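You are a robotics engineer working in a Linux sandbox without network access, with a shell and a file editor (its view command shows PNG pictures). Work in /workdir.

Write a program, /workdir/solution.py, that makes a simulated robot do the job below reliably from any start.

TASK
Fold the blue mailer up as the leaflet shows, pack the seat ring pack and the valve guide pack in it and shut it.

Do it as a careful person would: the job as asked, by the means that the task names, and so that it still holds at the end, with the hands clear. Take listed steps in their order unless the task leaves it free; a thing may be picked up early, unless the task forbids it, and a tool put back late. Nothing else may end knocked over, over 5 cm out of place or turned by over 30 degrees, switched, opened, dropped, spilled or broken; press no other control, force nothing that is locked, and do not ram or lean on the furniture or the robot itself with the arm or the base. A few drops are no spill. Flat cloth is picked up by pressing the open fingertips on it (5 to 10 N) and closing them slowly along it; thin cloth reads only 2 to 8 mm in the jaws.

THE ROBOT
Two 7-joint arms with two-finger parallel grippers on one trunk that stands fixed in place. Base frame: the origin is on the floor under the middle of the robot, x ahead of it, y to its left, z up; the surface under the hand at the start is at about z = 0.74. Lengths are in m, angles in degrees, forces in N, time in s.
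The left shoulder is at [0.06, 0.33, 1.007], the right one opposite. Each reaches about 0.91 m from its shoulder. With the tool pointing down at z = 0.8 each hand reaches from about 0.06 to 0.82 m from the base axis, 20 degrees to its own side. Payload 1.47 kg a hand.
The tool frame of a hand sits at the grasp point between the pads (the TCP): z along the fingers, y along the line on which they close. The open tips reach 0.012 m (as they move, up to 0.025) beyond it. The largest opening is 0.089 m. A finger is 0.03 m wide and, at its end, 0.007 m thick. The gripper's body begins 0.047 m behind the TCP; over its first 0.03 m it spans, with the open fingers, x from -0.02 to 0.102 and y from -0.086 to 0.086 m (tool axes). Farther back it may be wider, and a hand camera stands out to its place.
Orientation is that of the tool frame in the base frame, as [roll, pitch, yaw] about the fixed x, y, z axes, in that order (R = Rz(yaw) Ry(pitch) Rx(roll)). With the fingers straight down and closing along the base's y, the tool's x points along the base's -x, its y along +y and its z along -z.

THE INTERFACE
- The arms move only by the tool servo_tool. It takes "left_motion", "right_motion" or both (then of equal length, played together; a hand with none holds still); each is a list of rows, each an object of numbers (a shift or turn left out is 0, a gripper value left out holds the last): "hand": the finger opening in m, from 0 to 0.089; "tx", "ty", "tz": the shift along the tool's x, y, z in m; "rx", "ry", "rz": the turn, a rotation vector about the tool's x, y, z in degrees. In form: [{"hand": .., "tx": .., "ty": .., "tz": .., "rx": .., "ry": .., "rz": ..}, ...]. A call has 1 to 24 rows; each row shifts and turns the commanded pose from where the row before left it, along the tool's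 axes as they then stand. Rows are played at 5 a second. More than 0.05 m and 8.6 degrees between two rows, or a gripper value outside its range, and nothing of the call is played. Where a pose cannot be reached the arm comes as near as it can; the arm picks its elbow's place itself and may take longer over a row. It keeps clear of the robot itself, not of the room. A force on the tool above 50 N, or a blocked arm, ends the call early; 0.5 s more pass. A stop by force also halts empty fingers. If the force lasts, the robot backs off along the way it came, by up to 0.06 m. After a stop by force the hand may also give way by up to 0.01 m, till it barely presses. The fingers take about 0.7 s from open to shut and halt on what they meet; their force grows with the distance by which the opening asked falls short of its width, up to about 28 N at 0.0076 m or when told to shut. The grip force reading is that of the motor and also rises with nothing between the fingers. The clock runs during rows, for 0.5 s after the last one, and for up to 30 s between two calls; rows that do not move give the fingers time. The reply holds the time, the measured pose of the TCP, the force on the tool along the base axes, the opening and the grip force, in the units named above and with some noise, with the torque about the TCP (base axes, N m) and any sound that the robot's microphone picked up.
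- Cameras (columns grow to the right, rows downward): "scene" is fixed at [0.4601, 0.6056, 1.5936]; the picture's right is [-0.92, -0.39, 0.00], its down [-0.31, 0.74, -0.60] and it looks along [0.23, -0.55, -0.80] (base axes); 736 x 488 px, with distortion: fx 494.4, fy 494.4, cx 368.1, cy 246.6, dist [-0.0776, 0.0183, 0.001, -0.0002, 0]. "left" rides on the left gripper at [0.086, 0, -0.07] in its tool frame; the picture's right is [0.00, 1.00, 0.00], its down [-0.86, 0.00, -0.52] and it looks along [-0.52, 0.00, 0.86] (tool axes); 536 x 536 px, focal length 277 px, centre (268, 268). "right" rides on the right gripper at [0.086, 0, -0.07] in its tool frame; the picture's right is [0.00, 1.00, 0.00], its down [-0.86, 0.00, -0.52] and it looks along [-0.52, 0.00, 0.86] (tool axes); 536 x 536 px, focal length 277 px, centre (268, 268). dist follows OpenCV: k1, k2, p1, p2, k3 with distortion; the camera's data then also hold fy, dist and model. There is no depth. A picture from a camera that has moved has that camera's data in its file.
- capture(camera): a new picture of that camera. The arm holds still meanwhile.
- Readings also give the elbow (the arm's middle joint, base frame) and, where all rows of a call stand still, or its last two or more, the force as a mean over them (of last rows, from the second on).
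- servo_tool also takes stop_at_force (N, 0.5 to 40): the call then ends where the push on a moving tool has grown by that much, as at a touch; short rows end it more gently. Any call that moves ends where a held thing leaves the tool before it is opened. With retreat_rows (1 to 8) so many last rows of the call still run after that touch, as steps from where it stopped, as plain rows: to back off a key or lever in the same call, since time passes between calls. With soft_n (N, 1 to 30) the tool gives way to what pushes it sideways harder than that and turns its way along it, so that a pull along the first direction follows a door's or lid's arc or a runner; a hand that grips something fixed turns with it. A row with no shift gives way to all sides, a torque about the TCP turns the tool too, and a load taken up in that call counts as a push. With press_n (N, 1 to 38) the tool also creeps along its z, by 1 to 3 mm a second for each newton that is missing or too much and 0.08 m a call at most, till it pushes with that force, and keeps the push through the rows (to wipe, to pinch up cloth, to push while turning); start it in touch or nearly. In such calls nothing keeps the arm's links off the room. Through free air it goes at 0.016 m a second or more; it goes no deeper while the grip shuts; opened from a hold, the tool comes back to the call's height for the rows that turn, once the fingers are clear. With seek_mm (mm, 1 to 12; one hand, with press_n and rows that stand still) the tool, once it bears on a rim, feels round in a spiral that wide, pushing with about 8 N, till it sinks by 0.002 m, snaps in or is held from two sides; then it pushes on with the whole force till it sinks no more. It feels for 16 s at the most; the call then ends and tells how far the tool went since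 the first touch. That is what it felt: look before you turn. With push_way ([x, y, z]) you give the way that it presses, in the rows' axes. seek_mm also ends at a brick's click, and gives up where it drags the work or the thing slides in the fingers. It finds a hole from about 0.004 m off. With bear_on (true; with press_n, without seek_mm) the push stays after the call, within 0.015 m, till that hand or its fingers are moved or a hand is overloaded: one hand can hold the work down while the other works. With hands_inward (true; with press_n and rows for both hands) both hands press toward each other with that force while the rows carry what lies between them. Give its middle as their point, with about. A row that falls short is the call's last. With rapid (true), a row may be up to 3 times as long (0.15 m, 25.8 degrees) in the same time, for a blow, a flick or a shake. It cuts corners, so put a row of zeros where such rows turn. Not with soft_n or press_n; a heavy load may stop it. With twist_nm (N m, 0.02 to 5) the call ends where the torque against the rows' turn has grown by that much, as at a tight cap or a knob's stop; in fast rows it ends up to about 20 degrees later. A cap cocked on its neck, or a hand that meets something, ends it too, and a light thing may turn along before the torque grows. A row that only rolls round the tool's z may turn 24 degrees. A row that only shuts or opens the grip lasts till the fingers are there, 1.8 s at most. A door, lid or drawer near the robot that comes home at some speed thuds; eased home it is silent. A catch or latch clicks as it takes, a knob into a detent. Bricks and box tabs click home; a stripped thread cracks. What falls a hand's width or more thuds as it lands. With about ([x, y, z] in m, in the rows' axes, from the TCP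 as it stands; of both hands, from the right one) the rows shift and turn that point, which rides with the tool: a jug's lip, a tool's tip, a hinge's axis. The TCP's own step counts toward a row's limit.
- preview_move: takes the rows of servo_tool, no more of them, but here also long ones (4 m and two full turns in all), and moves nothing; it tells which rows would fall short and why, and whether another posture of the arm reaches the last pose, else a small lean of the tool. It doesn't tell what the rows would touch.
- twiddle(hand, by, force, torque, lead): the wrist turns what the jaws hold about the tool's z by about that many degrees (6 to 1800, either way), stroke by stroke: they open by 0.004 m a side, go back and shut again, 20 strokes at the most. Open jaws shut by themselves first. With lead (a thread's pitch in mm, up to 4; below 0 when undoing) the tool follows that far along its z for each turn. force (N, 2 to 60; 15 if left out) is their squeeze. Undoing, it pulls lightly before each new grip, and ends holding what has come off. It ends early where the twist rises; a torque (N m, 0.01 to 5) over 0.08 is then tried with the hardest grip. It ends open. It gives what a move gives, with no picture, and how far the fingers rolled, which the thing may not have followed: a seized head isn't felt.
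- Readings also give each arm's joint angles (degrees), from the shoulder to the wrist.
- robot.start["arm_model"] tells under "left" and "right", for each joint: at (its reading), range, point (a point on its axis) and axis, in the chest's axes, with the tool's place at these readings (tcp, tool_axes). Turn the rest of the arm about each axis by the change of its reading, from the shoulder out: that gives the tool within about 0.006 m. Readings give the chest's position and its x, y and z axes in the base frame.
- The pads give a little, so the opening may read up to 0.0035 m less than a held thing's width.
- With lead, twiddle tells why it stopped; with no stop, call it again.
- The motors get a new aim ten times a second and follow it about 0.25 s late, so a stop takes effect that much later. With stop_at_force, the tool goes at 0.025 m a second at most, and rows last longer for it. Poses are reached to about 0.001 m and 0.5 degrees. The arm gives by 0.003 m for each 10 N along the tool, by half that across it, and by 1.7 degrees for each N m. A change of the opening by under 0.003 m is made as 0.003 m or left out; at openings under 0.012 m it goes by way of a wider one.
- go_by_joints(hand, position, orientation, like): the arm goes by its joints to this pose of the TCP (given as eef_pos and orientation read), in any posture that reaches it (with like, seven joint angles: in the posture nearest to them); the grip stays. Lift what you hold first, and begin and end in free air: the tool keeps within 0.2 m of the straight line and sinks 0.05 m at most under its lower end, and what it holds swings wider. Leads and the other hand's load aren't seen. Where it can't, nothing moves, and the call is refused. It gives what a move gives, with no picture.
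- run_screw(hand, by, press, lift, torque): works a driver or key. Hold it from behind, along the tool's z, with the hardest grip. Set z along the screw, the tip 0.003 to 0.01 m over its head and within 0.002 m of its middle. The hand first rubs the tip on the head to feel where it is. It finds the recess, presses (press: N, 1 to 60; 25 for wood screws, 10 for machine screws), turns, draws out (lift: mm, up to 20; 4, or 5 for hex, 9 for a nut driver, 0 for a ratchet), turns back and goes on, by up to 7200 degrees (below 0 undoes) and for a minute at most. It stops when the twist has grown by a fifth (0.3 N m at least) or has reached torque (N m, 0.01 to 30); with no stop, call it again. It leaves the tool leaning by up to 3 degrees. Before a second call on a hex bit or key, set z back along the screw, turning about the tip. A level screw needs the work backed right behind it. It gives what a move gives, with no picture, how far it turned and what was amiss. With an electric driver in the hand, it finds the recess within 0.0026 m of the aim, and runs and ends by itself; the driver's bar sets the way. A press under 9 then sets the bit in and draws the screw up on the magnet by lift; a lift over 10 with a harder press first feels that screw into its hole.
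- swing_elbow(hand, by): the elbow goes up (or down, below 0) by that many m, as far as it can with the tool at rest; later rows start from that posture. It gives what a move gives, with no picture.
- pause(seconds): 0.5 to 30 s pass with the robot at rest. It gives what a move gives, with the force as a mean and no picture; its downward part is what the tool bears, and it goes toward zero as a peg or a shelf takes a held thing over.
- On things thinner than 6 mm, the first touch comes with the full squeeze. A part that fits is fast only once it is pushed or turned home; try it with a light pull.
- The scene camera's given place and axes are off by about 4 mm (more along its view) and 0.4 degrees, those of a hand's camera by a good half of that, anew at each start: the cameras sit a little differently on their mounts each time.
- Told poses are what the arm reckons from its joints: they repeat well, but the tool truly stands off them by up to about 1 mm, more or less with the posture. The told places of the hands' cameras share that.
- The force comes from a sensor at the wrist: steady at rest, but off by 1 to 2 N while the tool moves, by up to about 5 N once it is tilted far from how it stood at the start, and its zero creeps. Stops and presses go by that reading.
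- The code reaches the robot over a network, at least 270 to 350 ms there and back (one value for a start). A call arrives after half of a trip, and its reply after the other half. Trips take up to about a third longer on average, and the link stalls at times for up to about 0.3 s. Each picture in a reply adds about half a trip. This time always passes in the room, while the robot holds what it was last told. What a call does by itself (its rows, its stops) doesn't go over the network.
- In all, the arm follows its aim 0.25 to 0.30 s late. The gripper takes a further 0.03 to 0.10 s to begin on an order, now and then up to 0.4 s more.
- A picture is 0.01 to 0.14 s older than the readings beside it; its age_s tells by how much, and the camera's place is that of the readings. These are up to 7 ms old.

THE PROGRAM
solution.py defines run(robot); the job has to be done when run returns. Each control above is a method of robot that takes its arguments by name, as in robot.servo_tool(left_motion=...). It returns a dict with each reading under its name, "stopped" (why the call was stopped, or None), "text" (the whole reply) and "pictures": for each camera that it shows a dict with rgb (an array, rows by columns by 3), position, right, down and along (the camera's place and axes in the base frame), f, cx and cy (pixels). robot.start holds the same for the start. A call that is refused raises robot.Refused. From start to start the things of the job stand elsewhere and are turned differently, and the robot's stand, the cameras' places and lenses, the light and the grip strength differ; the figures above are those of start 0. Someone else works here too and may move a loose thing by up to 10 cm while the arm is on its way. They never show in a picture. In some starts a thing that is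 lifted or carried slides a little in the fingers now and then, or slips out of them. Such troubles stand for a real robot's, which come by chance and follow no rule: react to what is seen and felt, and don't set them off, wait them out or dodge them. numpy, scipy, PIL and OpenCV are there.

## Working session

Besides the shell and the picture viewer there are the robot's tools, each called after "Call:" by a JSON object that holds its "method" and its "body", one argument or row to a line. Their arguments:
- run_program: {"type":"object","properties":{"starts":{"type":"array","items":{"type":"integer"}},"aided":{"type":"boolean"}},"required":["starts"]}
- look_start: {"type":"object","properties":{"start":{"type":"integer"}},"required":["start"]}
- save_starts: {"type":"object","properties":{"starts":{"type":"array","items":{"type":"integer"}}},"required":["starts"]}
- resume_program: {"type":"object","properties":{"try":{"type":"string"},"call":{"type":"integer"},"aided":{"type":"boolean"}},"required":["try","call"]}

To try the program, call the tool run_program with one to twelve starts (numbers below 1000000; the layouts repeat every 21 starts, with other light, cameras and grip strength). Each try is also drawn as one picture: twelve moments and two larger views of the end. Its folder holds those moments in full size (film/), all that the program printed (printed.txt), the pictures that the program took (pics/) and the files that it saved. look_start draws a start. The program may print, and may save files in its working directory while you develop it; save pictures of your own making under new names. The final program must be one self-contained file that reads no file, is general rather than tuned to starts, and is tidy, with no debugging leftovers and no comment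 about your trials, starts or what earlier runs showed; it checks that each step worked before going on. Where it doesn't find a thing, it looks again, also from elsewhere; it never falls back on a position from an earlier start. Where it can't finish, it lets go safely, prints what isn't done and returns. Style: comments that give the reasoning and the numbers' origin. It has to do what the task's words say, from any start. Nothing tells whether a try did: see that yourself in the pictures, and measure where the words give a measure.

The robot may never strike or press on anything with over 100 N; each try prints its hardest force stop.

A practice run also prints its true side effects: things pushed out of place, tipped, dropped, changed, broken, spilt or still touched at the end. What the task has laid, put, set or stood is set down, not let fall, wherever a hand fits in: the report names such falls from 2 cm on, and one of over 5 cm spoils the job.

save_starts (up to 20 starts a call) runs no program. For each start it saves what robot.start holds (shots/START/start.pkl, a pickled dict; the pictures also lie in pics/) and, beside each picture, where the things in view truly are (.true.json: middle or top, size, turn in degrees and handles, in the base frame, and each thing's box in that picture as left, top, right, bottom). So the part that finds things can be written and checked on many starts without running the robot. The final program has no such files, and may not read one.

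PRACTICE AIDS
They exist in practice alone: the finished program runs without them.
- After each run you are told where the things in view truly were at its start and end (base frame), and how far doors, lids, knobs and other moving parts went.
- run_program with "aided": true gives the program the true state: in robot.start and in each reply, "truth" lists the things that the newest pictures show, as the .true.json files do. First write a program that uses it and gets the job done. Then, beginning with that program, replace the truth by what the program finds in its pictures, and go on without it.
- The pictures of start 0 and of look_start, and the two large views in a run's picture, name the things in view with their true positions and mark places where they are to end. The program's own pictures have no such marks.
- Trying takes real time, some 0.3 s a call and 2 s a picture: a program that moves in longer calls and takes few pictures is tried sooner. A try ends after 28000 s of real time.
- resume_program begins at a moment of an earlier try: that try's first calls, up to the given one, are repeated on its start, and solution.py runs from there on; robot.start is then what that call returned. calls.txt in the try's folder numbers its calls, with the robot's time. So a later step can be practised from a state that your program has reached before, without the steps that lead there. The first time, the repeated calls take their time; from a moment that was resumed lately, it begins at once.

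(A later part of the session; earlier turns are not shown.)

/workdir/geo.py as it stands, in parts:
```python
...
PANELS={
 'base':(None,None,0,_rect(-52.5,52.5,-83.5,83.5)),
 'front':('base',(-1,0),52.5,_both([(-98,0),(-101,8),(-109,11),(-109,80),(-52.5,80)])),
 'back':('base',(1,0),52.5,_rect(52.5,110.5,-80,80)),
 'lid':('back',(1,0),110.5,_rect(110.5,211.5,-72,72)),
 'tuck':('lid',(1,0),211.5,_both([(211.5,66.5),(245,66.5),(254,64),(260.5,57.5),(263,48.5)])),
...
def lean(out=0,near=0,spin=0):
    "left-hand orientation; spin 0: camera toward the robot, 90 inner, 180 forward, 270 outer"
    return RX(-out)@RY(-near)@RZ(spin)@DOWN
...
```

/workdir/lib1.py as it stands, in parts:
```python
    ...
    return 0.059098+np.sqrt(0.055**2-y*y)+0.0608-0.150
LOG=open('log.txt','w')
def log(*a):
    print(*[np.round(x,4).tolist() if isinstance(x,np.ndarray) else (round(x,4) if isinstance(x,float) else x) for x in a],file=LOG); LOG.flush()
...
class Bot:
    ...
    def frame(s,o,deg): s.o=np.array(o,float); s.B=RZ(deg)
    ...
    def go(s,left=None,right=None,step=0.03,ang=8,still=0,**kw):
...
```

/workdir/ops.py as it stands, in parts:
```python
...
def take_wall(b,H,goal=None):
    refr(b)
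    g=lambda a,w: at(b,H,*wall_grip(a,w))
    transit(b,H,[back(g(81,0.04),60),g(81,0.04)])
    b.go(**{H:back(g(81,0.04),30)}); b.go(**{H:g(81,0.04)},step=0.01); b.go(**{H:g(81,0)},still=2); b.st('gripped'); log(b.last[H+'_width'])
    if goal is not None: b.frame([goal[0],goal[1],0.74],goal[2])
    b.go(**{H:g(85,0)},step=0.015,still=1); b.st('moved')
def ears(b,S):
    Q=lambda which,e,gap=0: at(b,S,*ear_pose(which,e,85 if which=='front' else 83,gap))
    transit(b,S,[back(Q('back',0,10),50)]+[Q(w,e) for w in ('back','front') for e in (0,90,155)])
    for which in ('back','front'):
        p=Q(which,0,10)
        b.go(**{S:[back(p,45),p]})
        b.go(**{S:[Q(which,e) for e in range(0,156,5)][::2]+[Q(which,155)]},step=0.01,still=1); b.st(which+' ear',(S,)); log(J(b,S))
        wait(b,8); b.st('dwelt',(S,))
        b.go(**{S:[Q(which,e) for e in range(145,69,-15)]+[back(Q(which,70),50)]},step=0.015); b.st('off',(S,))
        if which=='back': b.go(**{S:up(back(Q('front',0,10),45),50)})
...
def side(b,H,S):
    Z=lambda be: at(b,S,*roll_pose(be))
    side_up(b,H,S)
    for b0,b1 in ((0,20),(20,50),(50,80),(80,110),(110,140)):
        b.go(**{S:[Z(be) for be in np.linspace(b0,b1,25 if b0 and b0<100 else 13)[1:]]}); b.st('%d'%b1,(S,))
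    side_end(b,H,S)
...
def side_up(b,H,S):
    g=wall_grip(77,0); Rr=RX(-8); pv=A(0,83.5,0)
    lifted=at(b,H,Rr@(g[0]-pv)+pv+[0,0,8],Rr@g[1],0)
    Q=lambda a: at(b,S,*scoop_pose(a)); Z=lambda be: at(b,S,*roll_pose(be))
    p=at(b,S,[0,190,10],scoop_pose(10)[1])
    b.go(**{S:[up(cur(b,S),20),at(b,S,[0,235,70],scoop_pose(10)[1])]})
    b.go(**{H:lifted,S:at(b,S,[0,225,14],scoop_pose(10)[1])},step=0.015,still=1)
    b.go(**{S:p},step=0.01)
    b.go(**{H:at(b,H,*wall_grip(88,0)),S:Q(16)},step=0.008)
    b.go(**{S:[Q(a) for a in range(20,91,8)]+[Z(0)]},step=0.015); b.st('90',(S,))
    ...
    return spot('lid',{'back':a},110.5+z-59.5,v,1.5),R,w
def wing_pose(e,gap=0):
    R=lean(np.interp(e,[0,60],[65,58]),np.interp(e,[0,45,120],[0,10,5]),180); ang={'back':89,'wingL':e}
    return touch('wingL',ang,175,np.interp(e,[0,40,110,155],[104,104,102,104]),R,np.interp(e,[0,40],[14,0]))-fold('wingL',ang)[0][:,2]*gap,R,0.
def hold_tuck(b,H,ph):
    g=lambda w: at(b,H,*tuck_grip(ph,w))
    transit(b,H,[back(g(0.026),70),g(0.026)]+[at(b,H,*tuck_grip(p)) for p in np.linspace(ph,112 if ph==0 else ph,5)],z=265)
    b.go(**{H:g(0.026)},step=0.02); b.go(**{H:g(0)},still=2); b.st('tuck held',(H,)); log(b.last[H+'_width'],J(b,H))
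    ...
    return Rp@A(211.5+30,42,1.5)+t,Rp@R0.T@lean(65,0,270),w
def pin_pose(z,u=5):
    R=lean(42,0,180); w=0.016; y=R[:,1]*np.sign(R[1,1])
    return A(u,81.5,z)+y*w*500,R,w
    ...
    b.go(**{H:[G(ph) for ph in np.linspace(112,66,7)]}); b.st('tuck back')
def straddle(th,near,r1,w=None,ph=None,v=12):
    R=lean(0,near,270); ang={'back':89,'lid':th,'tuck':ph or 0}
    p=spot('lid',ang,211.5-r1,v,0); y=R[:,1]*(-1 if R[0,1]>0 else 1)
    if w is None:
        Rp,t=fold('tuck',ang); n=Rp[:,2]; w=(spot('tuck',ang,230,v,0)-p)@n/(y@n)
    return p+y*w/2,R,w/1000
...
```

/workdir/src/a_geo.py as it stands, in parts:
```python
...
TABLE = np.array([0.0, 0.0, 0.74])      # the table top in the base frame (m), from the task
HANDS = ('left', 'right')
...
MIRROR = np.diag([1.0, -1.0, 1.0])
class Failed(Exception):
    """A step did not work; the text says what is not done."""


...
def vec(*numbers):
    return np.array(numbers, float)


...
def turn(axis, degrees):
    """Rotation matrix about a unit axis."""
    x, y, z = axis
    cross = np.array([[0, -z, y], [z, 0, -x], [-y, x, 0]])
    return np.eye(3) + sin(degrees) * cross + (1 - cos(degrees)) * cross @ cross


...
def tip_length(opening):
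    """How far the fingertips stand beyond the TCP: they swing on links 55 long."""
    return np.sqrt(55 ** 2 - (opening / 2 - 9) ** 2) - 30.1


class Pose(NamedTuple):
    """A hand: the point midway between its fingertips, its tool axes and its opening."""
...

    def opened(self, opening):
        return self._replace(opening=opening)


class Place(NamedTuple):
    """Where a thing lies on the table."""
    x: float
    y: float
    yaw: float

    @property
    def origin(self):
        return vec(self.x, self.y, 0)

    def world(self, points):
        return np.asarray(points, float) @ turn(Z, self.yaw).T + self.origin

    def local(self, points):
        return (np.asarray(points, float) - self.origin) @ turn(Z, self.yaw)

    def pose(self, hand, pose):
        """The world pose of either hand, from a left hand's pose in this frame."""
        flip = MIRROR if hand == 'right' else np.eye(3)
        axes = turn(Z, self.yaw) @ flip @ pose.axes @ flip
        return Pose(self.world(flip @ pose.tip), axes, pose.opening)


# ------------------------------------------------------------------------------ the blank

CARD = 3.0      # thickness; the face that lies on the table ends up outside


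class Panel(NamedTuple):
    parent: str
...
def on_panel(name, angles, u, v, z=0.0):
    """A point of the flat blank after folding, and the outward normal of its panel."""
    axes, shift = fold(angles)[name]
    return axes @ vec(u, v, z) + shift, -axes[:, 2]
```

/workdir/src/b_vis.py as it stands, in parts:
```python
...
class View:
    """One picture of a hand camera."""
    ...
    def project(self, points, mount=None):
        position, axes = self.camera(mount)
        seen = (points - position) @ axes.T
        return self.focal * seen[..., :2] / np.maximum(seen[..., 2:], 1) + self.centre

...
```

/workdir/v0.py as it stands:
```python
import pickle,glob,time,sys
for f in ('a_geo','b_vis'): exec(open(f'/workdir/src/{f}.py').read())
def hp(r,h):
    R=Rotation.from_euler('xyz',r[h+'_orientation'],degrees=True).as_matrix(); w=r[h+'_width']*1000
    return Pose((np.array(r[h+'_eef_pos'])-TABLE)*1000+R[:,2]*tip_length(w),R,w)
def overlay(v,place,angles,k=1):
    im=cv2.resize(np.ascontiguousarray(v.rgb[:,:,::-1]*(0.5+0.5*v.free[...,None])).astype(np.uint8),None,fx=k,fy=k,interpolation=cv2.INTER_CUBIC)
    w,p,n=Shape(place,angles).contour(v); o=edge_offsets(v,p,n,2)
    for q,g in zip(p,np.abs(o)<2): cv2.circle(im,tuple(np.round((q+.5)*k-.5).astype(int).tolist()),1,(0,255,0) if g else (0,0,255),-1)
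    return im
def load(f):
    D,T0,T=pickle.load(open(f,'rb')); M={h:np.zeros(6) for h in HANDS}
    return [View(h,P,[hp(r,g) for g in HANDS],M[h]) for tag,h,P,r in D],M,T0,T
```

```bash
cd /workdir; for r in 027 028 031; do echo == $r; grep -v '^snap' runs/${r}_start0/log.txt | cut -c1-200 | head -36; done
```

```text
== 027
90 t=233 L [4.5, 108.9, 87.4] [0.4, 1.4, -0.9] base=[-1, 0, 2]/-90/0 LIW=5 FW=88 LWT=6 LOW=85 LDW=2 LFE=91 LBE=88 RWT=1 BW=79
20 t=236 L [4.8, 93.2, 83.3] [0.3, 2.0, -0.5] base=[-1, 0, 2]/-90/0 LIW=8 LWT=10 FW=88 LOW=90 LFE=91 LBE=90 LDW=2 RWT=1 BW=79
50 t=242 L [4.6, 79.3, 69.7] [-0.3, 2.0, 1.2] base=[-1, 0, 2]/-90/0 LWT=34 LIW=13 FW=88 LOW=90 LFE=91 LBE=90 LDW=1 RWT=1 BW=79 D=1
80 t=248 L [4.6, 76.2, 57.8] [0.4, 0.9, 1.5] base=[-1, 0, 2]/-90/0 LWT=63 LIW=12 LOW=90 LFE=91 FW=88 LBE=90 LDW=1 BW=80 RWT=1 D=1
110 t=254 L [4.5, 75.8, 53.0] [-0.3, 1.5, 3.1] base=[-1, 0, 2]/-90/0 LWT=83 LOW=89 LIW=18 LFE=91 FW=88 LBE=93 LDW=1 BW=82 D=1 RWT=1
140 t=260 L [4.1, 72.0, 41.9] [-0.7, 0.8, 2.3] base=[-1, 0, 2]/-90/0 LWT=89 LIW=48 LOW=90 LFE=91 LBE=93 FW=88 LDW=1 BW=83 D=1 RWT=1
165 t=264 L [5.1, 75.6, 26.9] [-0.5, 0.8, -0.1] base=[0, 0, 2]/-90/1 LWT=89 LIW=75 LOW=89 LFE=89 LBE=89 FW=88 LDW=1 BW=84 D=1 RWT=1
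   ! stopped in row 6 (left hand): the held thing left the tool; the commanded pose is now the measured one
178 t=267 L [4.7, 77.4, 23.0] [-0.1, 0.7, -0.2] base=[-1, 0, 2]/-90/0 LIW=94 LOW=89 LWT=76 LFE=89 LBE=89 FW=88 LDW=1 BW=83 RWT=1
pinch t=269 L [5.1, 80.2, 22.7] [0.3, 1.0, 4.2] base=[0, 0, 2]/-90/0 LIW=107 LOW=90 LWT=73 LFE=90 LBE=90 FW=88 LDW=1 BW=83 RWT=1
0.0092
   sync left [0.8519, 1.2564, 2.8012] 0.2668
ease t=271 L [5.0, 80.7, 22.7] [-0.1, 0.2, -0.5] base=[0, 0, 2]/-90/0 LIW=103 LOW=90 LWT=76 LFE=90 LBE=89 FW=88 LDW=1 BW=83 RWT=1
   sync left [-1.318, -1.4, -2.5825] 0.2236
off t=274 L [-9.4, 78.6, 89.4] [0.4, 0.6, -0.7] base=[0, 0, 2]/-90/0 FW=88 LWT=76 LIW=103 LFE=90 LOW=90 LDW=1 LBE=89 BW=83 RWT=1
   ! heard: click, click
seat t=278 L [1.0, 78.7, 66.5] [-3.1, 1.5, 18.3] base=[0, 0, 2]/-90/0 LWT=81 FW=88 LIW=98 LOW=90 LFE=90 LDW=1 LBE=90 BW=87 RWT=1
off t=279 L [0.6, 91.5, 109.5] [0.1, 0.9, -1.4] base=[-1, 0, 2]/-90/0 FW=88 LDW=1 LWT=81 LIW=98 LOW=90 LFE=89 LBE=89 BW=88 RWT=1
hop left [15.0, -14.0, -0.0, 129.0, 34.0, 54.0, 84.0] margin 41 dq 3 5.8s
gripped t=298 L [-57.0, 35.2, 31.3] [-0.4, 0.4, -0.7] R [-56.1, -94.4, 155.2] [-1.3, 0.0, 0.3] base=[-1, 0, 9]/-90/7 LFE=89 FW=88 LWT=81 LIW=98 LOW=90 LBE=89 RDW=1 BW=88 LDW=1
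0.0029
moved t=300 L [-54.6, 35.3, 31.0] [0.2, 0.5, -0.2] R [-56.2, -94.4, 155.3] [-1.4, 0.0, 0.0] base=[0, 0, 5]/-90/3 LFE=89 FW=88 LWT=81 LIW=98 LOW=90 LBE=89 BW=88 RDW=1 LDW=1
hop right [4.0, 22.0, 0.0, 93.0, 57.0, 73.0, -18.0] margin 47 dq 1 3.3s
back ear t=313 R [26.3, -58.2, 22.6] [-3.6, 0.5, 0.3] base=[0, 1, 6]/-90/4 RBE=157 LFE=89 FW=89 LWT=81 LIW=98 LOW=90 RWT=1 BW=88 RDW=1 LBE=89
[14, 33, 12, 113, 83, 29, -47]
dwelt t=322 R [26.6, -58.7, 22.5] [-3.5, 0.7, -0.1] base=[0, 1, 6]/-90/4 RBE=157 LFE=89 FW=89 LWT=81 LIW=98 LOW=90 RWT=1 BW=88 RDW=1 LBE=89
off t=325 R [18.5, -137.9, 56.3] [-2.4, 0.7, -0.2] base=[0, 0, 5]/-90/4 LFE=89 FW=89 LWT=81 LIW=98 LOW=90 RWT=1 RIW=1 RDW=1 RBE=94 LBE=89
front ear t=333 R [-25.8, -58.4, 22.3] [-2.2, -0.7, 0.3] base=[-1, 0, 5]/-90/4 RFE=153 LFE=89 FW=89 RBE=94 LWT=81 LIW=98 LOW=90 RWT=1 LBE=89 RIW=1 BW=88
[8, 32, 14, 118, 78, 42, -48]
dwelt t=342 R [-25.6, -58.5, 22.3] [-2.2, 0.0, 0.7] base=[-1, 0, 5]/-90/4 RFE=152 LFE=89 FW=89 RBE=94 LWT=81 LIW=98 LOW=90 RWT=1 LBE=89 RIW=1 BW=88
off t=345 R [-38.6, -134.4, 57.6] [-2.7, 0.4, 0.2] base=[0, 0, 5]/-90/4 LFE=89 FW=89 LWT=81 LIW=98 LOW=90 RWT=1 RFE=91 RIW=1 LBE=89 RBE=94 RDW=1
90 t=356 R [4.1, -108.2, 88.3] [-2.7, 0.8, 0.0] base=[0, 1, 2]/-90/1 RIW=5 LFE=89 FW=89 RWT=5 LWT=81 LIW=98 LOW=90 RDW=1 ROW=85 RFE=90 RBE=93 LBE=89
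20 t=359 R [4.2, -93.4, 83.7] [-2.5, 0.0, 0.7] base=[0, 1, 2]/-90/1 RIW=8 RWT=9 LFE=89 FW=89 LWT=81 LIW=98 RDW=1 LOW=90 ROW=90 RFE=90 RBE=93 LBE=89
50 t=365 R [3.6, -78.2, 69.6] [-2.0, 0.5, 2.7] base=[0, 1, 2]/-90/0 RWT=34 RIW=13 LFE=89 FW=88 ROW=90 RFE=90 LWT=81 LIW=98 RBE=93 LOW=90 RDW=1 LBE=89
80 t=371 R [3.3, -75.7, 57.7] [-2.2, 1.9, 2.6] base=[-1, 1, 2]/-90/0 RWT=64 RIW=11 ROW=89 LFE=89 RFE=90 FW=88 RBE=93 LWT=81 LIW=98 LOW=90 RDW=1 LBE=89
110 t=377 R [3.6, -75.9, 51.4] [-0.9, 0.9, 2.8] base=[0, 1, 2]/-90/0 RWT=96 ROW=87 RIW=9 RFE=90 LFE=89 FW=88 RBE=93 LWT=81 LIW=98 LOW=90 RDW=1 LBE=89
== 028
at t=377 R [2.5, -76.0, 51.2] [-0.9, 0.9, 2.8] base=[-1, 1, 2]/-90/0 RWT=96 ROW=87 RIW=9 RFE=90 LFE=89 FW=88 RBE=93 LWT=81 LIW=98 LOW=90 RDW=1 LBE=89
140 t=380 R [4.1, -71.2, 42.1] [-0.2, 2.2, 2.5] base=[-2, 0, 2]/-90/0 RWT=98 RIW=36 ROW=89 RFE=90 LFE=89 RBE=92 FW=88 LWT=81 LIW=98 LOW=90 RDW=1 LBE=89
down t=382 R [4.1, -68.8, 23.5] [0.2, 2.6, 1.0] base=[-2, 0, 2]/-90/0 RIW=52 RWT=98 ROW=89 RFE=90 RBE=90 LFE=89 FW=88 LWT=81 LIW=98 LOW=90 BW=89 RDW=1
13 t=385 R [4.6, -78.8, 26.8] [0.3, 3.5, -2.2] base=[-1, 0, 3]/-90/1 RWT=71 RIW=104 ROW=90 RFE=89 RBE=89 LFE=89 FW=88 LWT=81 LIW=98 LOW=90 RDW=1 LBE=89
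0.0128
pinch t=386 R [4.2, -80.8, 27.1] [1.7, 3.5, 1.4] base=[-2, 0, 3]/-90/1 RWT=70 RIW=110 ROW=90 RFE=90 RBE=90 LFE=89 FW=89 LWT=81 LIW=98 LOW=90 RDW=1 LBE=89
0.0092
open t=388 R [3.9, -80.8, 26.2] [0.5, 1.9, -0.9] base=[-1, 1, 3]/-90/1 RWT=79 RIW=100 ROW=90 RFE=90 RBE=90 LFE=89 FW=89 LWT=81 LIW=98 LOW=90 RDW=1 LBE=89
off t=390 R [-8.5, -81.0, 90.8] [0.3, 1.9, -0.9] base=[-1, 1, 3]/-90/1 LFE=90 FW=89 RWT=79 LWT=81 LIW=98 LOW=90 RDW=1 RIW=100 ROW=90 RFE=90 LBE=89 RBE=90
   ! heard: click, click
seat t=394 R [1.4, -79.2, 66.5] [-2.2, -0.1, 14.9] base=[-2, 1, 2]/-90/0 RWT=81 LFE=89 FW=88 RIW=98 ROW=90 RFE=90 LWT=81 RDW=1 LIW=98 LOW=90 RBE=90 LBE=90
off t=395 R [-0.1, -90.7, 109.0] [-0.3, 1.3, -0.4] base=[-1, 1, 2]/-90/1 LFE=89 FW=89 RDW=1 LWT=81 LIW=98 LOW=90 RWT=81 LBE=90 RIW=98 ROW=90 RFE=90 RBE=90
   sync left [-1.5, 1.3379, -0.0998] 0.2714
== 031
hop right [19.0, -6.0, -2.0, 114.0, -0.0, 72.0, 17.0] margin 67 dq 6 4.0s
hop left [-0.0, 9.0, -2.0, 115.0, 47.0, 67.0, -25.0] margin 62 dq 4 3.4s
pinned t=495 L [5.8, 86.9, 54.7] [-2.0, 1.0, 4.5] base=[0, 0, 1]/-90/0 LWT=81 LOW=90 LIW=98 LDW=1 BW=89 FW=89 RWT=81 RIW=98 RBE=90 ROW=90
hop right [7.0, 20.0, -1.0, 102.0, 71.0, 73.0, 64.0] margin 47 dq 2 2.6s
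tuck held t=504 R [56.7, -42.0, 191.0] [-3.7, 0.4, 0.5] base=[0, 0, 1]/-90/0 LWT=81 LOW=90 LIW=98 LDW=1 RDW=1 BW=89 FW=89 RWT=81 RBE=90 RIW=98
0.0029 [10, 28, 5, 102, 76, 63, 58]
tuck t=510 L [7.7, 87.4, 54.8] [1.3, 0.6, 3.4] R [27.8, -41.9, 150.6] [-5.2, -0.4, 1.8] base=[2, 0, 1]/-90/0 LWT=81 LOW=90 LIW=98 RDW=1 LDW=1 TF=111 D=1 RWT=81 RIW=98 ROW=90 RBE=90 BW=89
[11, 35, 4, 125, 127, 85, -95] [0.2659, -0.2881, 1.218]
tuck back t=520 L [7.5, 87.9, 54.8] [0.6, 1.3, 3.5] R [28.4, -40.8, 173.8] [-4.2, -0.8, 1.3] base=[2, 1, 1]/-90/0 LWT=81 LOW=90 LIW=98 LDW=1 TF=65 RDW=1 RWT=81 BW=90 FW=90 RIW=98 ROW=90
hop left [-14.0, 32.0, 1.0, 93.0, 62.0, 86.0, -37.0] margin 61 dq 1 1.5s
wing t=532 L [25.5, 51.1, 125.0] [-1.2, 2.5, -1.1] base=[-1, -1, 2]/-90/0 LDW=148 TF=68 RDW=1 LWT=81 D=-2 LIW=98 LOW=90 RWT=81 BW=90 RIW=98 RBE=90 ROW=90
[-2, 22, 6, 118, 73, 60, -45]
dwelt t=541 L [25.7, 51.2, 125.1] [-1.0, 2.0, -1.3] base=[0, 1, 2]/-90/0 LDW=150 TF=67 RDW=1 LWT=81 D=-1 LIW=98 LOW=90 RWT=81 BW=90 RIW=98 FW=90 ROW=90
off t=544 L [18.8, 152.4, 160.9] [0.4, -0.1, -1.1] base=[1, 1, 1]/-90/0 TF=66 RDW=1 LDW=89 RWT=81 LWT=81 RIW=98 ROW=90 RBE=90 RFE=90 BW=90 LOW=90
tuck off t=547 R [-5.7, -121.2, 189.6] [-4.1, 1.5, -0.4] base=[1, 1, 1]/-90/0 LDW=89 RDW=1 LWT=81 RWT=81 TF=65 LOW=90 LIW=98 ROW=90 RIW=98 RFE=90 RBE=90
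hop left [6.0, -0.0, -14.0, 136.0, 93.0, 73.0, -22.0] margin 44 dq 15 1.7s
tuck held t=556 L [28.4, 41.7, 173.4] [0.5, 1.5, -1.0] base=[0, 0, 1]/-90/0 TF=66 LDW=89 LWT=81 RDW=1 LIW=98 RWT=81 LOW=90 BW=90 ROW=90 FW=90 RIW=98
0.0029 [-4, 17, 6, 131, 105, 68, -36]
hop right [-0.0, 29.0, -1.0, 98.0, 69.0, 76.0, -34.0] margin 64 dq 1 2.0s
wing t=567 R [25.4, -50.3, 124.5] [-4.3, -1.3, -0.4] base=[0, 1, 1]/-89/0 RDW=148 TF=67 LDW=89 RWT=81 D=-2 RIW=98 RBE=90 ROW=90 RFE=90 LWT=81 BW=90 LIW=98
[12, 25, 8, 114, 81, 48, -41]
dwelt t=576 R [25.7, -50.5, 124.7] [-4.2, -1.0, -0.3] base=[0, 0, 1]/-89/0 RDW=148 TF=66 LDW=89 RWT=81 D=-1 RIW=98 RBE=90 ROW=90 RFE=90 LWT=81 BW=90 LIW=98
off t=579 R [18.2, -152.0, 160.9] [-3.1, 0.5, 0.5] base=[1, 0, 1]/-90/0 TF=66 LDW=89 RDW=88 LWT=81 RWT=81 LIW=98 LOW=90 BW=90 ROW=90 RIW=98 RBE=90
hop right [15.0, 11.0, -2.0, 114.0, 51.0, 57.0, -17.0] margin 64 dq 1 1.5s
pinned t=587 R [3.6, -87.3, 55.0] [-4.5, -0.2, 6.5] base=[1, 0, 1]/-90/0 RWT=81 ROW=90 RIW=98 RBE=90 RDW=88 RFE=90 TF=66 LDW=89 LWT=81 BW=90 FW=90
tuck off t=590 L [-6.4, 122.1, 188.9] [-0.1, 0.0, -1.7] base=[1, 0, 1]/-90/0 RWT=81 ROW=90 RIW=98 RBE=90 RDW=88 RFE=90 LDW=89 BW=90 FW=90 TF=65 LWT=81
hop left [24.0, 20.0, 3.0, 83.0, -1.0, 77.0, 117.0] margin 33 dq 1 3.8s
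52 t=603 L [-44.3, 11.0, 114.1] [0.5, 0.0, 3.4] R [3.0, -87.8, 55.0] [-3.6, -0.4, 6.3] base=[0, 0, 1]/-90/0 TF=65 RWT=81 RDW=88 ROW=90 RIW=98 RBE=90 RFE=90 D=48 LDW=89 FW=90 LWT=81 LIW=98
66 t=606 L [-25.0, 10.5, 110.4] [-0.5, -0.8, 2.6] R [3.0, -87.7, 55.0] [-3.4, -0.3, 6.0] base=[0, 0, 1]/-89/0 RWT=81 RDW=88 TF=68 ROW=90 RIW=98 D=48 RBE=90 RFE=90 LDW=89 LWT=81 FW=90 LIW=98
114 t=609 L [-19.9, 11.5, 95.3] [-2.5, 0.9, 1.8] R [4.2, -87.8, 55.3] [-2.1, 0.1, 5.6] base=[3, 0, 1]/-91/0 RWT=81 TF=107 RDW=88 ROW=90 RIW=98 D=56 RBE=90 RFE=90 LDW=89 FW=90 LWT=81 LIW=98
68 t=613 L [-25.7, 10.9, 79.8] [-2.5, 0.8, 2.3] R [4.2, -87.8, 55.3] [-1.7, 0.2, 5.4] base=[3, 0, 1]/-91/0 RWT=81 TF=106 RDW=88 ROW=90 RIW=98 D=65 RBE=90 RFE=90 FW=90 LDW=89 LWT=81 LIW=98 LOW=90
free t=615 L [-40.7, 11.3, 88.7] [2.2, 0.6, 2.0] R [4.2, -87.8, 55.3] [-2.0, 0.5, 5.6] base=[3, 0, 1]/-91/0 RWT=81 RDW=88 TF=104 ROW=90 RIW=98 RBE=90 D=65 RFE=90 FW=89 LDW=89 LWT=81 LIW=98 LOW=90
88 t=617 L [-58.4, 10.8, 66.5] [1.2, -0.8, 2.1] R [4.0, -87.8, 55.3] [-2.3, 0.4, 5.6] base=[2, 0, 1]/-90/0 RWT=81 RDW=89 ROW=90 TF=94 RIW=98 RBE=90 FW=89 RFE=90 D=85 LWT=81 LDW=89 LIW=98 LOW=90
home t=620 L [-59.8, 11.1, 58.7] [0.5, -0.2, 1.5] R [4.0, -87.8, 55.3] [-2.4, 0.2, 5.7] base=[2, 0, 1]/-90/0 RWT=81 ROW=90 RDW=89 RIW=98 FW=89 TF=89 RBE=90 RFE=90 D=91 LWT=81 LDW=89 LIW=98 LOW=90
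up t=622 L [-59.7, 10.8, 78.6] [0.1, -0.1, 0.2] R [4.0, -87.8, 55.3] [-2.1, 0.2, 5.7] base=[2, 0, 1]/-90/0 RWT=81 ROW=90 RDW=89 RIW=98 RBE=90 RFE=90 FW=89 TF=89 D=91 LWT=81 LDW=89 LIW=98 LOW=90
up t=624 L [-60.2, 10.9, 178.7] [-0.1, 0.0, -0.2] R [4.0, -87.8, 55.3] [-2.2, 0.2, 5.8] base=[2, 0, 1]/-90/0 RWT=81 ROW=90 RDW=89 RIW=98 RBE=90 RFE=90 D=91 BW=91 TF=89 FW=89 LWT=81 LDW=89 LIW=98
```

```bash
cd /workdir; python3 - <<'E'
s=open('src/a_geo.py').read()
s=s.replace('''    def opened(self, opening):
        return self._replace(opening=opening)
''','''    def opened(self, opening):
        """The same TCP with another opening."""
        return Pose.at_tcp(self.tcp, self.axes, opening)

    def turned(self, axis, degrees, about):
        bend = turn(axis, degrees)
        return Pose(bend @ (self.tip - about) + about, bend @ self.axes, self.opening)

    def mirrored_for(self, hand):
        flip = MIRROR if hand == 'right' else np.eye(3)
        return Pose(flip @ self.tip, flip @ self.axes @ flip, self.opening)

    @staticmethod
    def at_tcp(tcp, axes, opening):
        return Pose(tcp + axes[:, 2] * tip_length(opening), axes, opening)
''')
a=s.index('    def pose(self, hand, pose):'); b=s.index('# ------------------------------------------------------------------------------ the blank')
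s=s[:a]+'''    def pose(self, hand, pose):
        """The world pose of either hand, from a left hand's pose in this frame."""
        pose = pose.mirrored_for(hand)
        return Pose(self.world(pose.tip), turn(Z, self.yaw) @ pose.axes, pose.opening)

    def local_pose(self, hand, pose):
        return Pose(self.local(pose.tip), turn(Z, -self.yaw) @ pose.axes, pose.opening).mirrored_for(hand)


WORLD = Place(0, 0, 0)


'''+s[b:]
open('src/a_geo.py','w').write(s)
E
cat > src/d_robot.py <<'E'


# ------------------------------------------------------------------------------ moving

def turn_between(axes, other):
    """The rotation vector (degrees, in the first set of axes) that leads to the second set."""
    return Rotation.from_matrix(axes.T @ other).as_rotvec(degrees=True)


class Arm:
    """One arm's joints, to pick a posture from which it can follow a whole path."""

    LEVER = 300     # mm of miss that count as much as a radian

    def __init__(self, model, chest):
        origin = (np.array(chest) - TABLE) * 1000
        self.zero = np.array(model['at'])
        self.low, self.high = np.transpose(model['range'])
        self.axes = np.array(model['axis']) / np.linalg.norm(model['axis'], axis=1)[:, None]
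        self.points = np.array(model['point']) * 1000 + origin
        self.tcp = np.array(model['tcp']) * 1000 + origin
        self.tool = Rotation.from_matrix(np.transpose(model['tool_axes'])).as_matrix()

    def miss(self, joints, pose):
        """How far these joints leave the tool from the pose, and its motion per radian of each."""
        bend, shift, axes, points = np.eye(3), np.zeros(3), [], []
        for axis, point, angle in zip(self.axes, self.points, joints - self.zero):
            axes.append(bend @ axis)
            points.append(bend @ point + shift)
            own = turn(axis, angle)
            bend, shift = bend @ own, shift + bend @ (point - own @ point)
        tcp, tool = bend @ self.tcp + shift, bend @ self.tool
        twist = tool @ np.radians(turn_between(tool, pose.axes))
        return (np.concatenate([pose.tcp - tcp, self.LEVER * twist]),
                np.vstack([np.cross(axes, tcp - points).T, self.LEVER * np.transpose(axes)]))

    def solve(self, pose, joints, settle=0):
        """Joints for the pose and the miss (mm); for `settle` rounds they keep near the given ones."""
        given = joints
        for count in range(settle + 50):
            miss, slopes = self.miss(joints, pose)
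            if count >= settle and np.linalg.norm(miss) < 0.1:
                break
            inverse = slopes.T @ np.linalg.inv(slopes @ slopes.T + 100 * np.eye(6))
            step = np.degrees(inverse @ miss)
            if count < settle:
                step += (np.eye(7) - inverse @ slopes) @ (given - joints) * 0.3
            joints = np.clip(joints + step / max(1, np.abs(step).max() / 17), self.low, self.high)
        return joints, np.linalg.norm(miss)

    def posture(self, path):
        """Joints for the first pose, elbow up, that stay far from their ends along the path."""
        choices = []
        for roll in (-150, -60, 30, 120):
            plain = vec(20, 20, 0, 90, 0, 70, roll)
            first, miss = self.solve(path[0], plain, settle=25)
            joints, margin = first, 25 - 10 * miss
            for pose in path:
                joints, miss = self.solve(pose, joints)
                margin = min(margin, np.minimum(joints - self.low, self.high - joints).min() - 10 * miss)
            choices.append((margin - 0.02 * np.abs(first - plain)[:6].sum(), first.tolist()))
        return max(choices)[1]


class Robot:
    """The controls, in world poses."""

    def __init__(self, api):
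        self.api, self.reply = api, api.start
        self.arms = {hand: Arm(api.start['arm_model'][hand], api.start['chest position']) for hand in HANDS}
        self.mounts = {hand: np.zeros(6) for hand in HANDS}
        self.aim = {hand: self.measured(hand) for hand in HANDS}
        self.clicks = 0

    def measured(self, hand):
        axes = Rotation.from_euler('xyz', self.reply[f'{hand}_orientation'], degrees=True).as_matrix()
        return Pose.at_tcp((np.array(self.reply[f'{hand}_eef_pos']) - TABLE) * 1000, axes, self.width(hand))

    def width(self, hand):
        return self.reply[f'{hand}_width'] * 1000

    def force(self, hand):
        return np.array(self.reply[f'{hand}_ft_force'])

    def call(self, control, **arguments):
        try:
            self.reply = getattr(self.api, control)(**arguments)
        except self.api.Refused as refusal:
            raise Failed(f'the robot refused a move ({refusal})') from None
        self.clicks += sum(line.count('click') for line in self.reply['text'].splitlines()
                           if line.startswith('heard'))
        return self.reply

    def wait(self, seconds):
        self.call('pause', seconds=seconds)

    def view(self, hand):
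        picture = self.call('capture', camera=hand)['pictures'][hand]
        return View(hand, picture, [self.measured(each) for each in HANDS], self.mounts[hand])

    def hop(self, hand, path):
        """Go by the joints to the first pose of the path."""
        first = path[0]
        self.call('go_by_joints', hand=hand, position=(first.tcp / 1000 + TABLE).tolist(),
                  orientation=Rotation.from_matrix(first.axes).as_euler('xyz', degrees=True).tolist(),
                  like=self.arms[hand].posture(path))
        self.aim[hand] = self.measured(hand).opened(self.aim[hand].opening)

    def move(self, ways, step=30, still=0):
        """Take each hand through its poses, both in step, by `step` mm or 8 degrees a row at most.

        `still` rows at the end give the fingers and the card time.
        """
        legs = max(len(way) for way in ways.values())
        rows = {hand: [self.aim[hand]] for hand in ways}
        for leg in range(legs):
            ends = {hand: (rows[hand][-1], way[min(leg, len(way) - 1)]) for hand, way in ways.items()}
            count = int(max(max(np.linalg.norm(b.tcp - a.tcp) / step,
                                np.linalg.norm(turn_between(a.axes, b.axes)) / 8)
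                            for a, b in ends.values()) - 1e-6) + 1
            for hand, (a, b) in ends.items():
                rows[hand] += [self.between(a, b, part) for part in np.arange(1, count + 1) / count]
        rows = {hand: poses[1:] + poses[-1:] * still for hand, poses in rows.items()}
        for first in range(0, len(next(iter(rows.values()))), 24):
            self.play({hand: poses[first:first + 24] for hand, poses in rows.items()})

    @staticmethod
    def between(a, b, part):
        bend = Rotation.from_rotvec(turn_between(a.axes, b.axes) * part, degrees=True).as_matrix()
        opening = a.opening + (b.opening - a.opening) * part
        # The fingers reach openings under 12 only by way of a wider one, so they shut instead.
        return Pose.at_tcp(a.tcp + (b.tcp - a.tcp) * part, a.axes @ bend, opening if opening >= 12 else 0)

    def play(self, rows):
        motions = {f'{hand}_motion': [] for hand in rows}
        for hand, poses in rows.items():
            for a, b in zip([self.aim[hand]] + poses, poses):
                numbers = [*(b.tcp - a.tcp) @ a.axes / 1000, *turn_between(a.axes, b.axes)]
                row = dict(zip(('tx', 'ty', 'tz', 'rx', 'ry', 'rz'), map(float, numbers)))
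                if abs(b.opening - a.opening) > 1e-6:
                    row['hand'] = float(min(b.opening / 1000, 0.089))
                motions[f'{hand}_motion'].append(row)
        reply = self.call('servo_tool', **motions)
        trouble = reply['stopped'] or ('a pose is out of reach' if 'out of reach' in reply['text'] else None)
        for hand in HANDS:
            aim, now = rows.get(hand, [self.aim[hand]])[-1], self.measured(hand)
            # The robot resets its aim after a stop, and at times when a hand lets go.
            astray = (np.linalg.norm(now.tcp - aim.tcp) > 2 or np.linalg.norm(turn_between(now.axes, aim.axes)) > 1)
            if trouble:
                aim = now if abs(now.opening - aim.opening) > 4 else now.opened(aim.opening)
            elif astray and np.linalg.norm(self.force(hand)) < 1.2:
                aim = now.opened(aim.opening)
            self.aim[hand] = aim
        if trouble:
            raise Stopped(trouble)
E
python3 - <<'E'
s=open('/workdir/src/a_geo.py').read()
s=s.replace('''    """A step did not work; the text says what is not done."""
''','''    """A step did not work; the text says why."""


class Stopped(Failed):
    """A move ended before its last pose."""
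''')
open('/workdir/src/a_geo.py','w').write(s)
E
grep -h "sync" runs/0[2-3]*/log.txt | sort | uniq | head -30; cat runs/031_start0/calls.txt | head -5;  cat runs/031_start0/printed.txt | head
```

```text
   sync left [-0.218, 1.3, -2.8825] 0.1
   sync left [-0.8776, 0.6, -2.1288] 0.3241
   sync left [-1.318, -1.4, -2.5825] 0.2236
   sync left [-1.5, 1.3379, -0.0998] 0.2714
   sync left [0.0499, 1.1, -9.0719] 0.5302
   sync left [0.6288, 0.55, 9.8294] 0.4
   sync left [0.8519, 1.2564, 2.8012] 0.2668
   sync left [0.9519, 0.0564, 3.4012] 0.3
   sync left [1.9596, 2.5418, 3.0418] 0.2015
1 1.6 s servo_tool
2 5.7 s go_by_joints
3 7.4 s servo_tool
4 12.0 s go_by_joints
5 13.9 s servo_tool
```

```bash
cd /workdir; python3 - <<'E'
s=open('src/d_robot.py').read()
a=s.index("        for hand in HANDS:\n            aim, now = rows.get")
s=s[:a]+'''        self.aim.update({hand: poses[-1] for hand, poses in rows.items()})
        if trouble:
            for hand in HANDS:
                self.take_bearing(hand)
            raise Stopped(trouble)

    def take_bearing(self, hand):
        """Go on from the measured pose, as the robot does after a stop and after letting go."""
        now, asked = self.measured(hand), self.aim[hand].opening
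        self.aim[hand] = now if abs(now.opening - asked) > 4 else now.opened(asked)
'''
s=s.replace("        self.aim[hand] = self.measured(hand).opened(self.aim[hand].opening)\n\n    def move","        self.take_bearing(hand)\n\n    def move")
open('src/d_robot.py','w').write(s)
E
cat > src/e_poses.py <<'E'


# ------------------------------------------------------------------------------ hand poses
# The leans keep the gripper's body and camera off the table, the standing panels and the other
# hand. They follow from the blank's sizes above and the gripper's in the task.

FRONT_CREASE = vec(-52.5, 0, CARD / 2)
BACK_CREASE = vec(52.5, 0, CARD / 2)
SIDE_CREASE = vec(0, 83.5, 0)


def touch(panel, angles, u, v, axes, length=0, opening=0, fingers=(-1, 1)):
    """The pose in which the last `length` of these fingers lies on a panel's outside at (u, v)."""
    point, normal = on_panel(panel, angles, u, v)
    across = [side * (opening / 2 + depth) for side in fingers for depth in (0, 7)]
    middle = Y * np.mean(across)
    corners = np.array([(x, y, z) for x in (-15, 15) for y in across for z in (0, -length)]) - middle
    return Pose(point - axes @ middle - normal * (corners @ axes.T @ normal).min(), axes, opening)


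def lifting_base(angle, radius=150):
    """The lower finger under the front panel while the base tilts up about the back crease."""
    axes = lean(0, 45, 90)
    point = BACK_CREASE + turn(Y, angle) @ vec(-radius, 45, -CARD / 2)
    return Pose(point - axes[:, 1] * 17, axes, 30)


def pushing_front(angle):
    return touch('front', {'front': angle}, -96, 32, lean(0, 45, 270), 16 if angle < 45 else 0, 30, (-1,))


def pushing_back(angle, axes):
    """Shut fingers behind the lid's wing; beyond 112 they move in, nearer to the crease."""
    part = np.clip((angle - 112) / 20, 0, 1)
    return touch('lid', {'back': angle}, 168 - 40 * part, 103 - 50 * part, axes, 25)


def gripping_front(angle, opening=0):
    tip, _ = on_panel('front', {'front': angle}, -82.5, 35, CARD / 2)
    return Pose(tip, turn(Y, angle - 90) @ lean(30, 0, 270), opening)


def pushing_ear(wall, wall_angle, angle):
    if wall == 'front':
        axes = lean(np.interp(angle, [0, 45, 120], [35, 40, 52]), np.interp(angle, [0, 45, 120], [20, 15, 0]), 180)
    else:
        axes = lean(np.interp(angle, [0, 60], [53, 45]), np.interp(angle, [0, 45, 90, 140], [0, 15, 15, 10]), 180)
    ear = f'left {wall} ear'
    return touch(ear, {wall: wall_angle, ear: angle}, 71 * PANELS[wall].way[0],
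                 np.interp(angle, [0, 40, 110, 155], [114, 111, 108, 112]), axes, np.interp(angle, [0, 40], [14, 0]))


def raising_side(angle):
    """Shut fingers under the end of the side flap, which rises in one piece."""
    axes = lean(np.interp(angle, [10, 50], [46, 55]), np.interp(angle, [30, 80], [0, 28]), 180)
    return touch('left inner', {'left outer': angle}, np.interp(angle, [30, 80], [0, 4]), 190, axes,
                 np.interp(angle, [10, 45], [18, 0]))


def rolling_side(angle):
    """The inner finger rolls the flap over the ears while the outer one backs the wall.

    The wall top's crease takes about 0.8 of the bend until it is square.
    """
    out = np.interp(angle, [0, 60, 90, 115, 135, 150], [55, 55, 45, 32, 15, 0])
    axes, top = lean(out, 28, 180), min(90, 0.8 * angle)
    point, normal = on_panel('left inner', {'left outer': 90, 'left top': top, 'left inner': angle - top},
                             4, 148 + np.interp(angle, [0, 60, 90, 115, 180], [40, 22, 14, 14, 40]))
    outward = -axes[:, 1]
    point = point + normal * (max(0, 7 * outward @ normal) + 15 * abs(axes[:, 0] @ normal))
    opening = np.interp(angle, [30, 55], [45, (85.5 - point[1] + 15 * abs(axes[1, 0])) / cos(out)])
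    return Pose(point + outward * opening / 2, axes, opening)


def astride_side(opening, height):
    """The outer finger on the outside of the side wall, the inner one in the tray."""
    return Pose(vec(4, 85.5 - opening / 2, height), lean(0, 28, 180), opening)


def pinning_side(height):
    """The fingers astride the top of the side wall, where the lid and its wing pass by."""
    axes = lean(42, 0, 180)
    return Pose(vec(5, 81.5, height) - axes[:, 1] * 8, axes, 16)


def gripping_tuck(lid, angle, opening=0):
    """A grip on the tuck flap from the side, so that a roll of the wrist bends its crease."""
    angles = {'back': 89, 'lid': lid, 'tuck': angle}
    tip, _ = on_panel('tuck', angles, 241.5, 42, CARD / 2)
    return Pose(tip, turn(Y, 1 - lid - angle) @ lean(65, 0, 270), opening)


def pushing_wing(angle):
    axes = lean(np.interp(angle, [0, 60], [65, 58]), np.interp(angle, [0, 45, 120], [0, 10, 5]), 180)
    return touch('left wing', {'back': 89, 'left wing': angle}, 175,
                 np.interp(angle, [40, 110, 155], [104, 102, 104]), axes, np.interp(angle, [0, 40], [14, 0]))


def astride_lid(lid, near, inset, opening=None, tuck=0):
    """One fingertip on the lid, `inset` from its front crease, and the other before the tuck flap.

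    With no opening given, that finger touches the flap as it stands at the angle `tuck`.
    """
    axes, angles = lean(0, near, 270), {'back': 89, 'lid': lid, 'tuck': tuck}
    point, _ = on_panel('lid', angles, 211.5 - inset, 12)
    forward = -axes[:, 1]
    if opening is None:
        flap, normal = on_panel('tuck', angles, 230, 12)
        opening = (flap - point) @ normal / (forward @ normal)
    return Pose(point + forward * opening / 2, axes, opening)
E
cat > t4.py <<'E'
import numpy as np
O={}; exec(open('lib1.py').read().replace("open('log.txt','w')","None")+open('geo.py').read()+open('lib2.py').read()+open('ops.py').read(),O)
for f in ('a_geo','e_poses'): exec(open(f'src/{f}.py').read())
def cmp(n,p,q): print(n,np.abs(p.tip-q[0]).max().round(2),np.abs(p.axes-q[1]).max().round(3),round(p.opening-q[2]*1000,2),end=' | ')
for a in (0,30,70,140):
    cmp('ear',pushing_ear('front',85,a),O['ear_pose']('front',a,85)); cmp('bear',pushing_ear('back',83,a),O['ear_pose']('back',a,83))
    cmp('scoop',raising_side(a*.6),O['scoop_pose'](a*.6)); cmp('roll',rolling_side(a),O['roll_pose'](a)); cmp('wall',gripping_front(a),O['wall_grip'](a,0))
    cmp('tuck',gripping_tuck(0,a),O['tuck_grip'](a)); cmp('wing',pushing_wing(a),O['wing_pose'](a)); cmp('pin',pinning_side(a),O['pin_pose'](a))
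    cmp('lid',astride_lid(a/2,10,30,tuck=100),O['straddle'](a/2,10,30,ph=100)); 
    R=O['lean'](0,45,90); cmp('lift',lifting_base(a),(np.array([52.5-150*cos(a)-1.5*sin(a),45,1.5+150*sin(a)-1.5*cos(a)])-R@[0,17,0],R,.03)); print()
E
python3 t4.py
```

```text
ear 0.0 0.0 0.0 | bear 0.0 0.0 0.0 | scoop 0.0 0.0 0.0 | roll 0.0 0.0 0.0 | wall 0.0 0.0 0 | tuck 0.0 0.0 0.0 | wing 0.0 0.0 0.0 | pin 0.0 0.0 0.0 | lid 0.0 0.0 0.0 | lift 0.0 0.0 0.0 | 
ear 0.0 0.0 0.0 | bear 0.0 0.0 0.0 | scoop 0.0 0.0 0.0 | roll 0.0 0.0 0.0 | wall 0.0 0.0 0 | tuck 0.0 0.0 0.0 | wing 0.0 0.0 0.0 | pin 0.0 0.0 0.0 | lid 0.0 0.0 0.0 | lift 0.0 0.0 0.0 | 
ear 0.0 0.0 0.0 | bear 0.0 0.0 0.0 | scoop 0.0 0.0 0.0 | roll 0.0 0.0 0.0 | wall 0.0 0.0 0 | tuck 0.0 0.0 0.0 | wing 0.0 0.0 0.0 | pin 0.0 0.0 0.0 | lid 0.0 0.0 0.0 | lift 0.0 0.0 0.0 | 
ear 0.0 0.0 0.0 | bear 0.0 0.0 0.0 | scoop 0.0 0.0 0.0 | roll 0.0 0.0 -0.0 | wall 0.0 0.0 0 | tuck 0.0 0.0 0.0 | wing 0.0 0.0 0.0 | pin 0.0 0.0 0.0 | lid 0.0 0.0 0.0 | lift 0.0 0.0 0.0 | 
```

```bash
cd /workdir; cat > v3.py <<'E'
exec(open('v0.py').read())
rows=[]
for f in sorted(glob.glob('runs/032*/data.pkl')):
    V,M,T0,T=load(f); row=[]
    for n,ids in (('seat ring pack',(2,6)),('valve guide pack',(3,7))):
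        for i in ids:
            v=V[i]; c=(np.array(T0[n]['centre'])-TABLE)*1000; p=v.project(c); k=v.focal*65/((c-v.told)@v.axes[2])
            im=cv2.warpAffine(v.rgb,np.array([[90/k,0,90-p[0]*90/k],[0,90/k,90-p[1]*90/k]]),(180,180))
            r,g,b=np.moveaxis(cv2.GaussianBlur(im,(0,0),.7)+4,-1,0); a=np.log(r/g); d=np.log(b/g)
            a-=np.median(a); d-=np.median(d)
            row+=[im[:,:,::-1],np.dstack([128+d*200,128+0*d,128+a*200])]
    rows.append(np.hstack(row))
cv2.imwrite('pics/a.png',np.clip(np.vstack(rows),0,255).astype(np.uint8))
E
python3 v3.py
```

```text
(no output)
```

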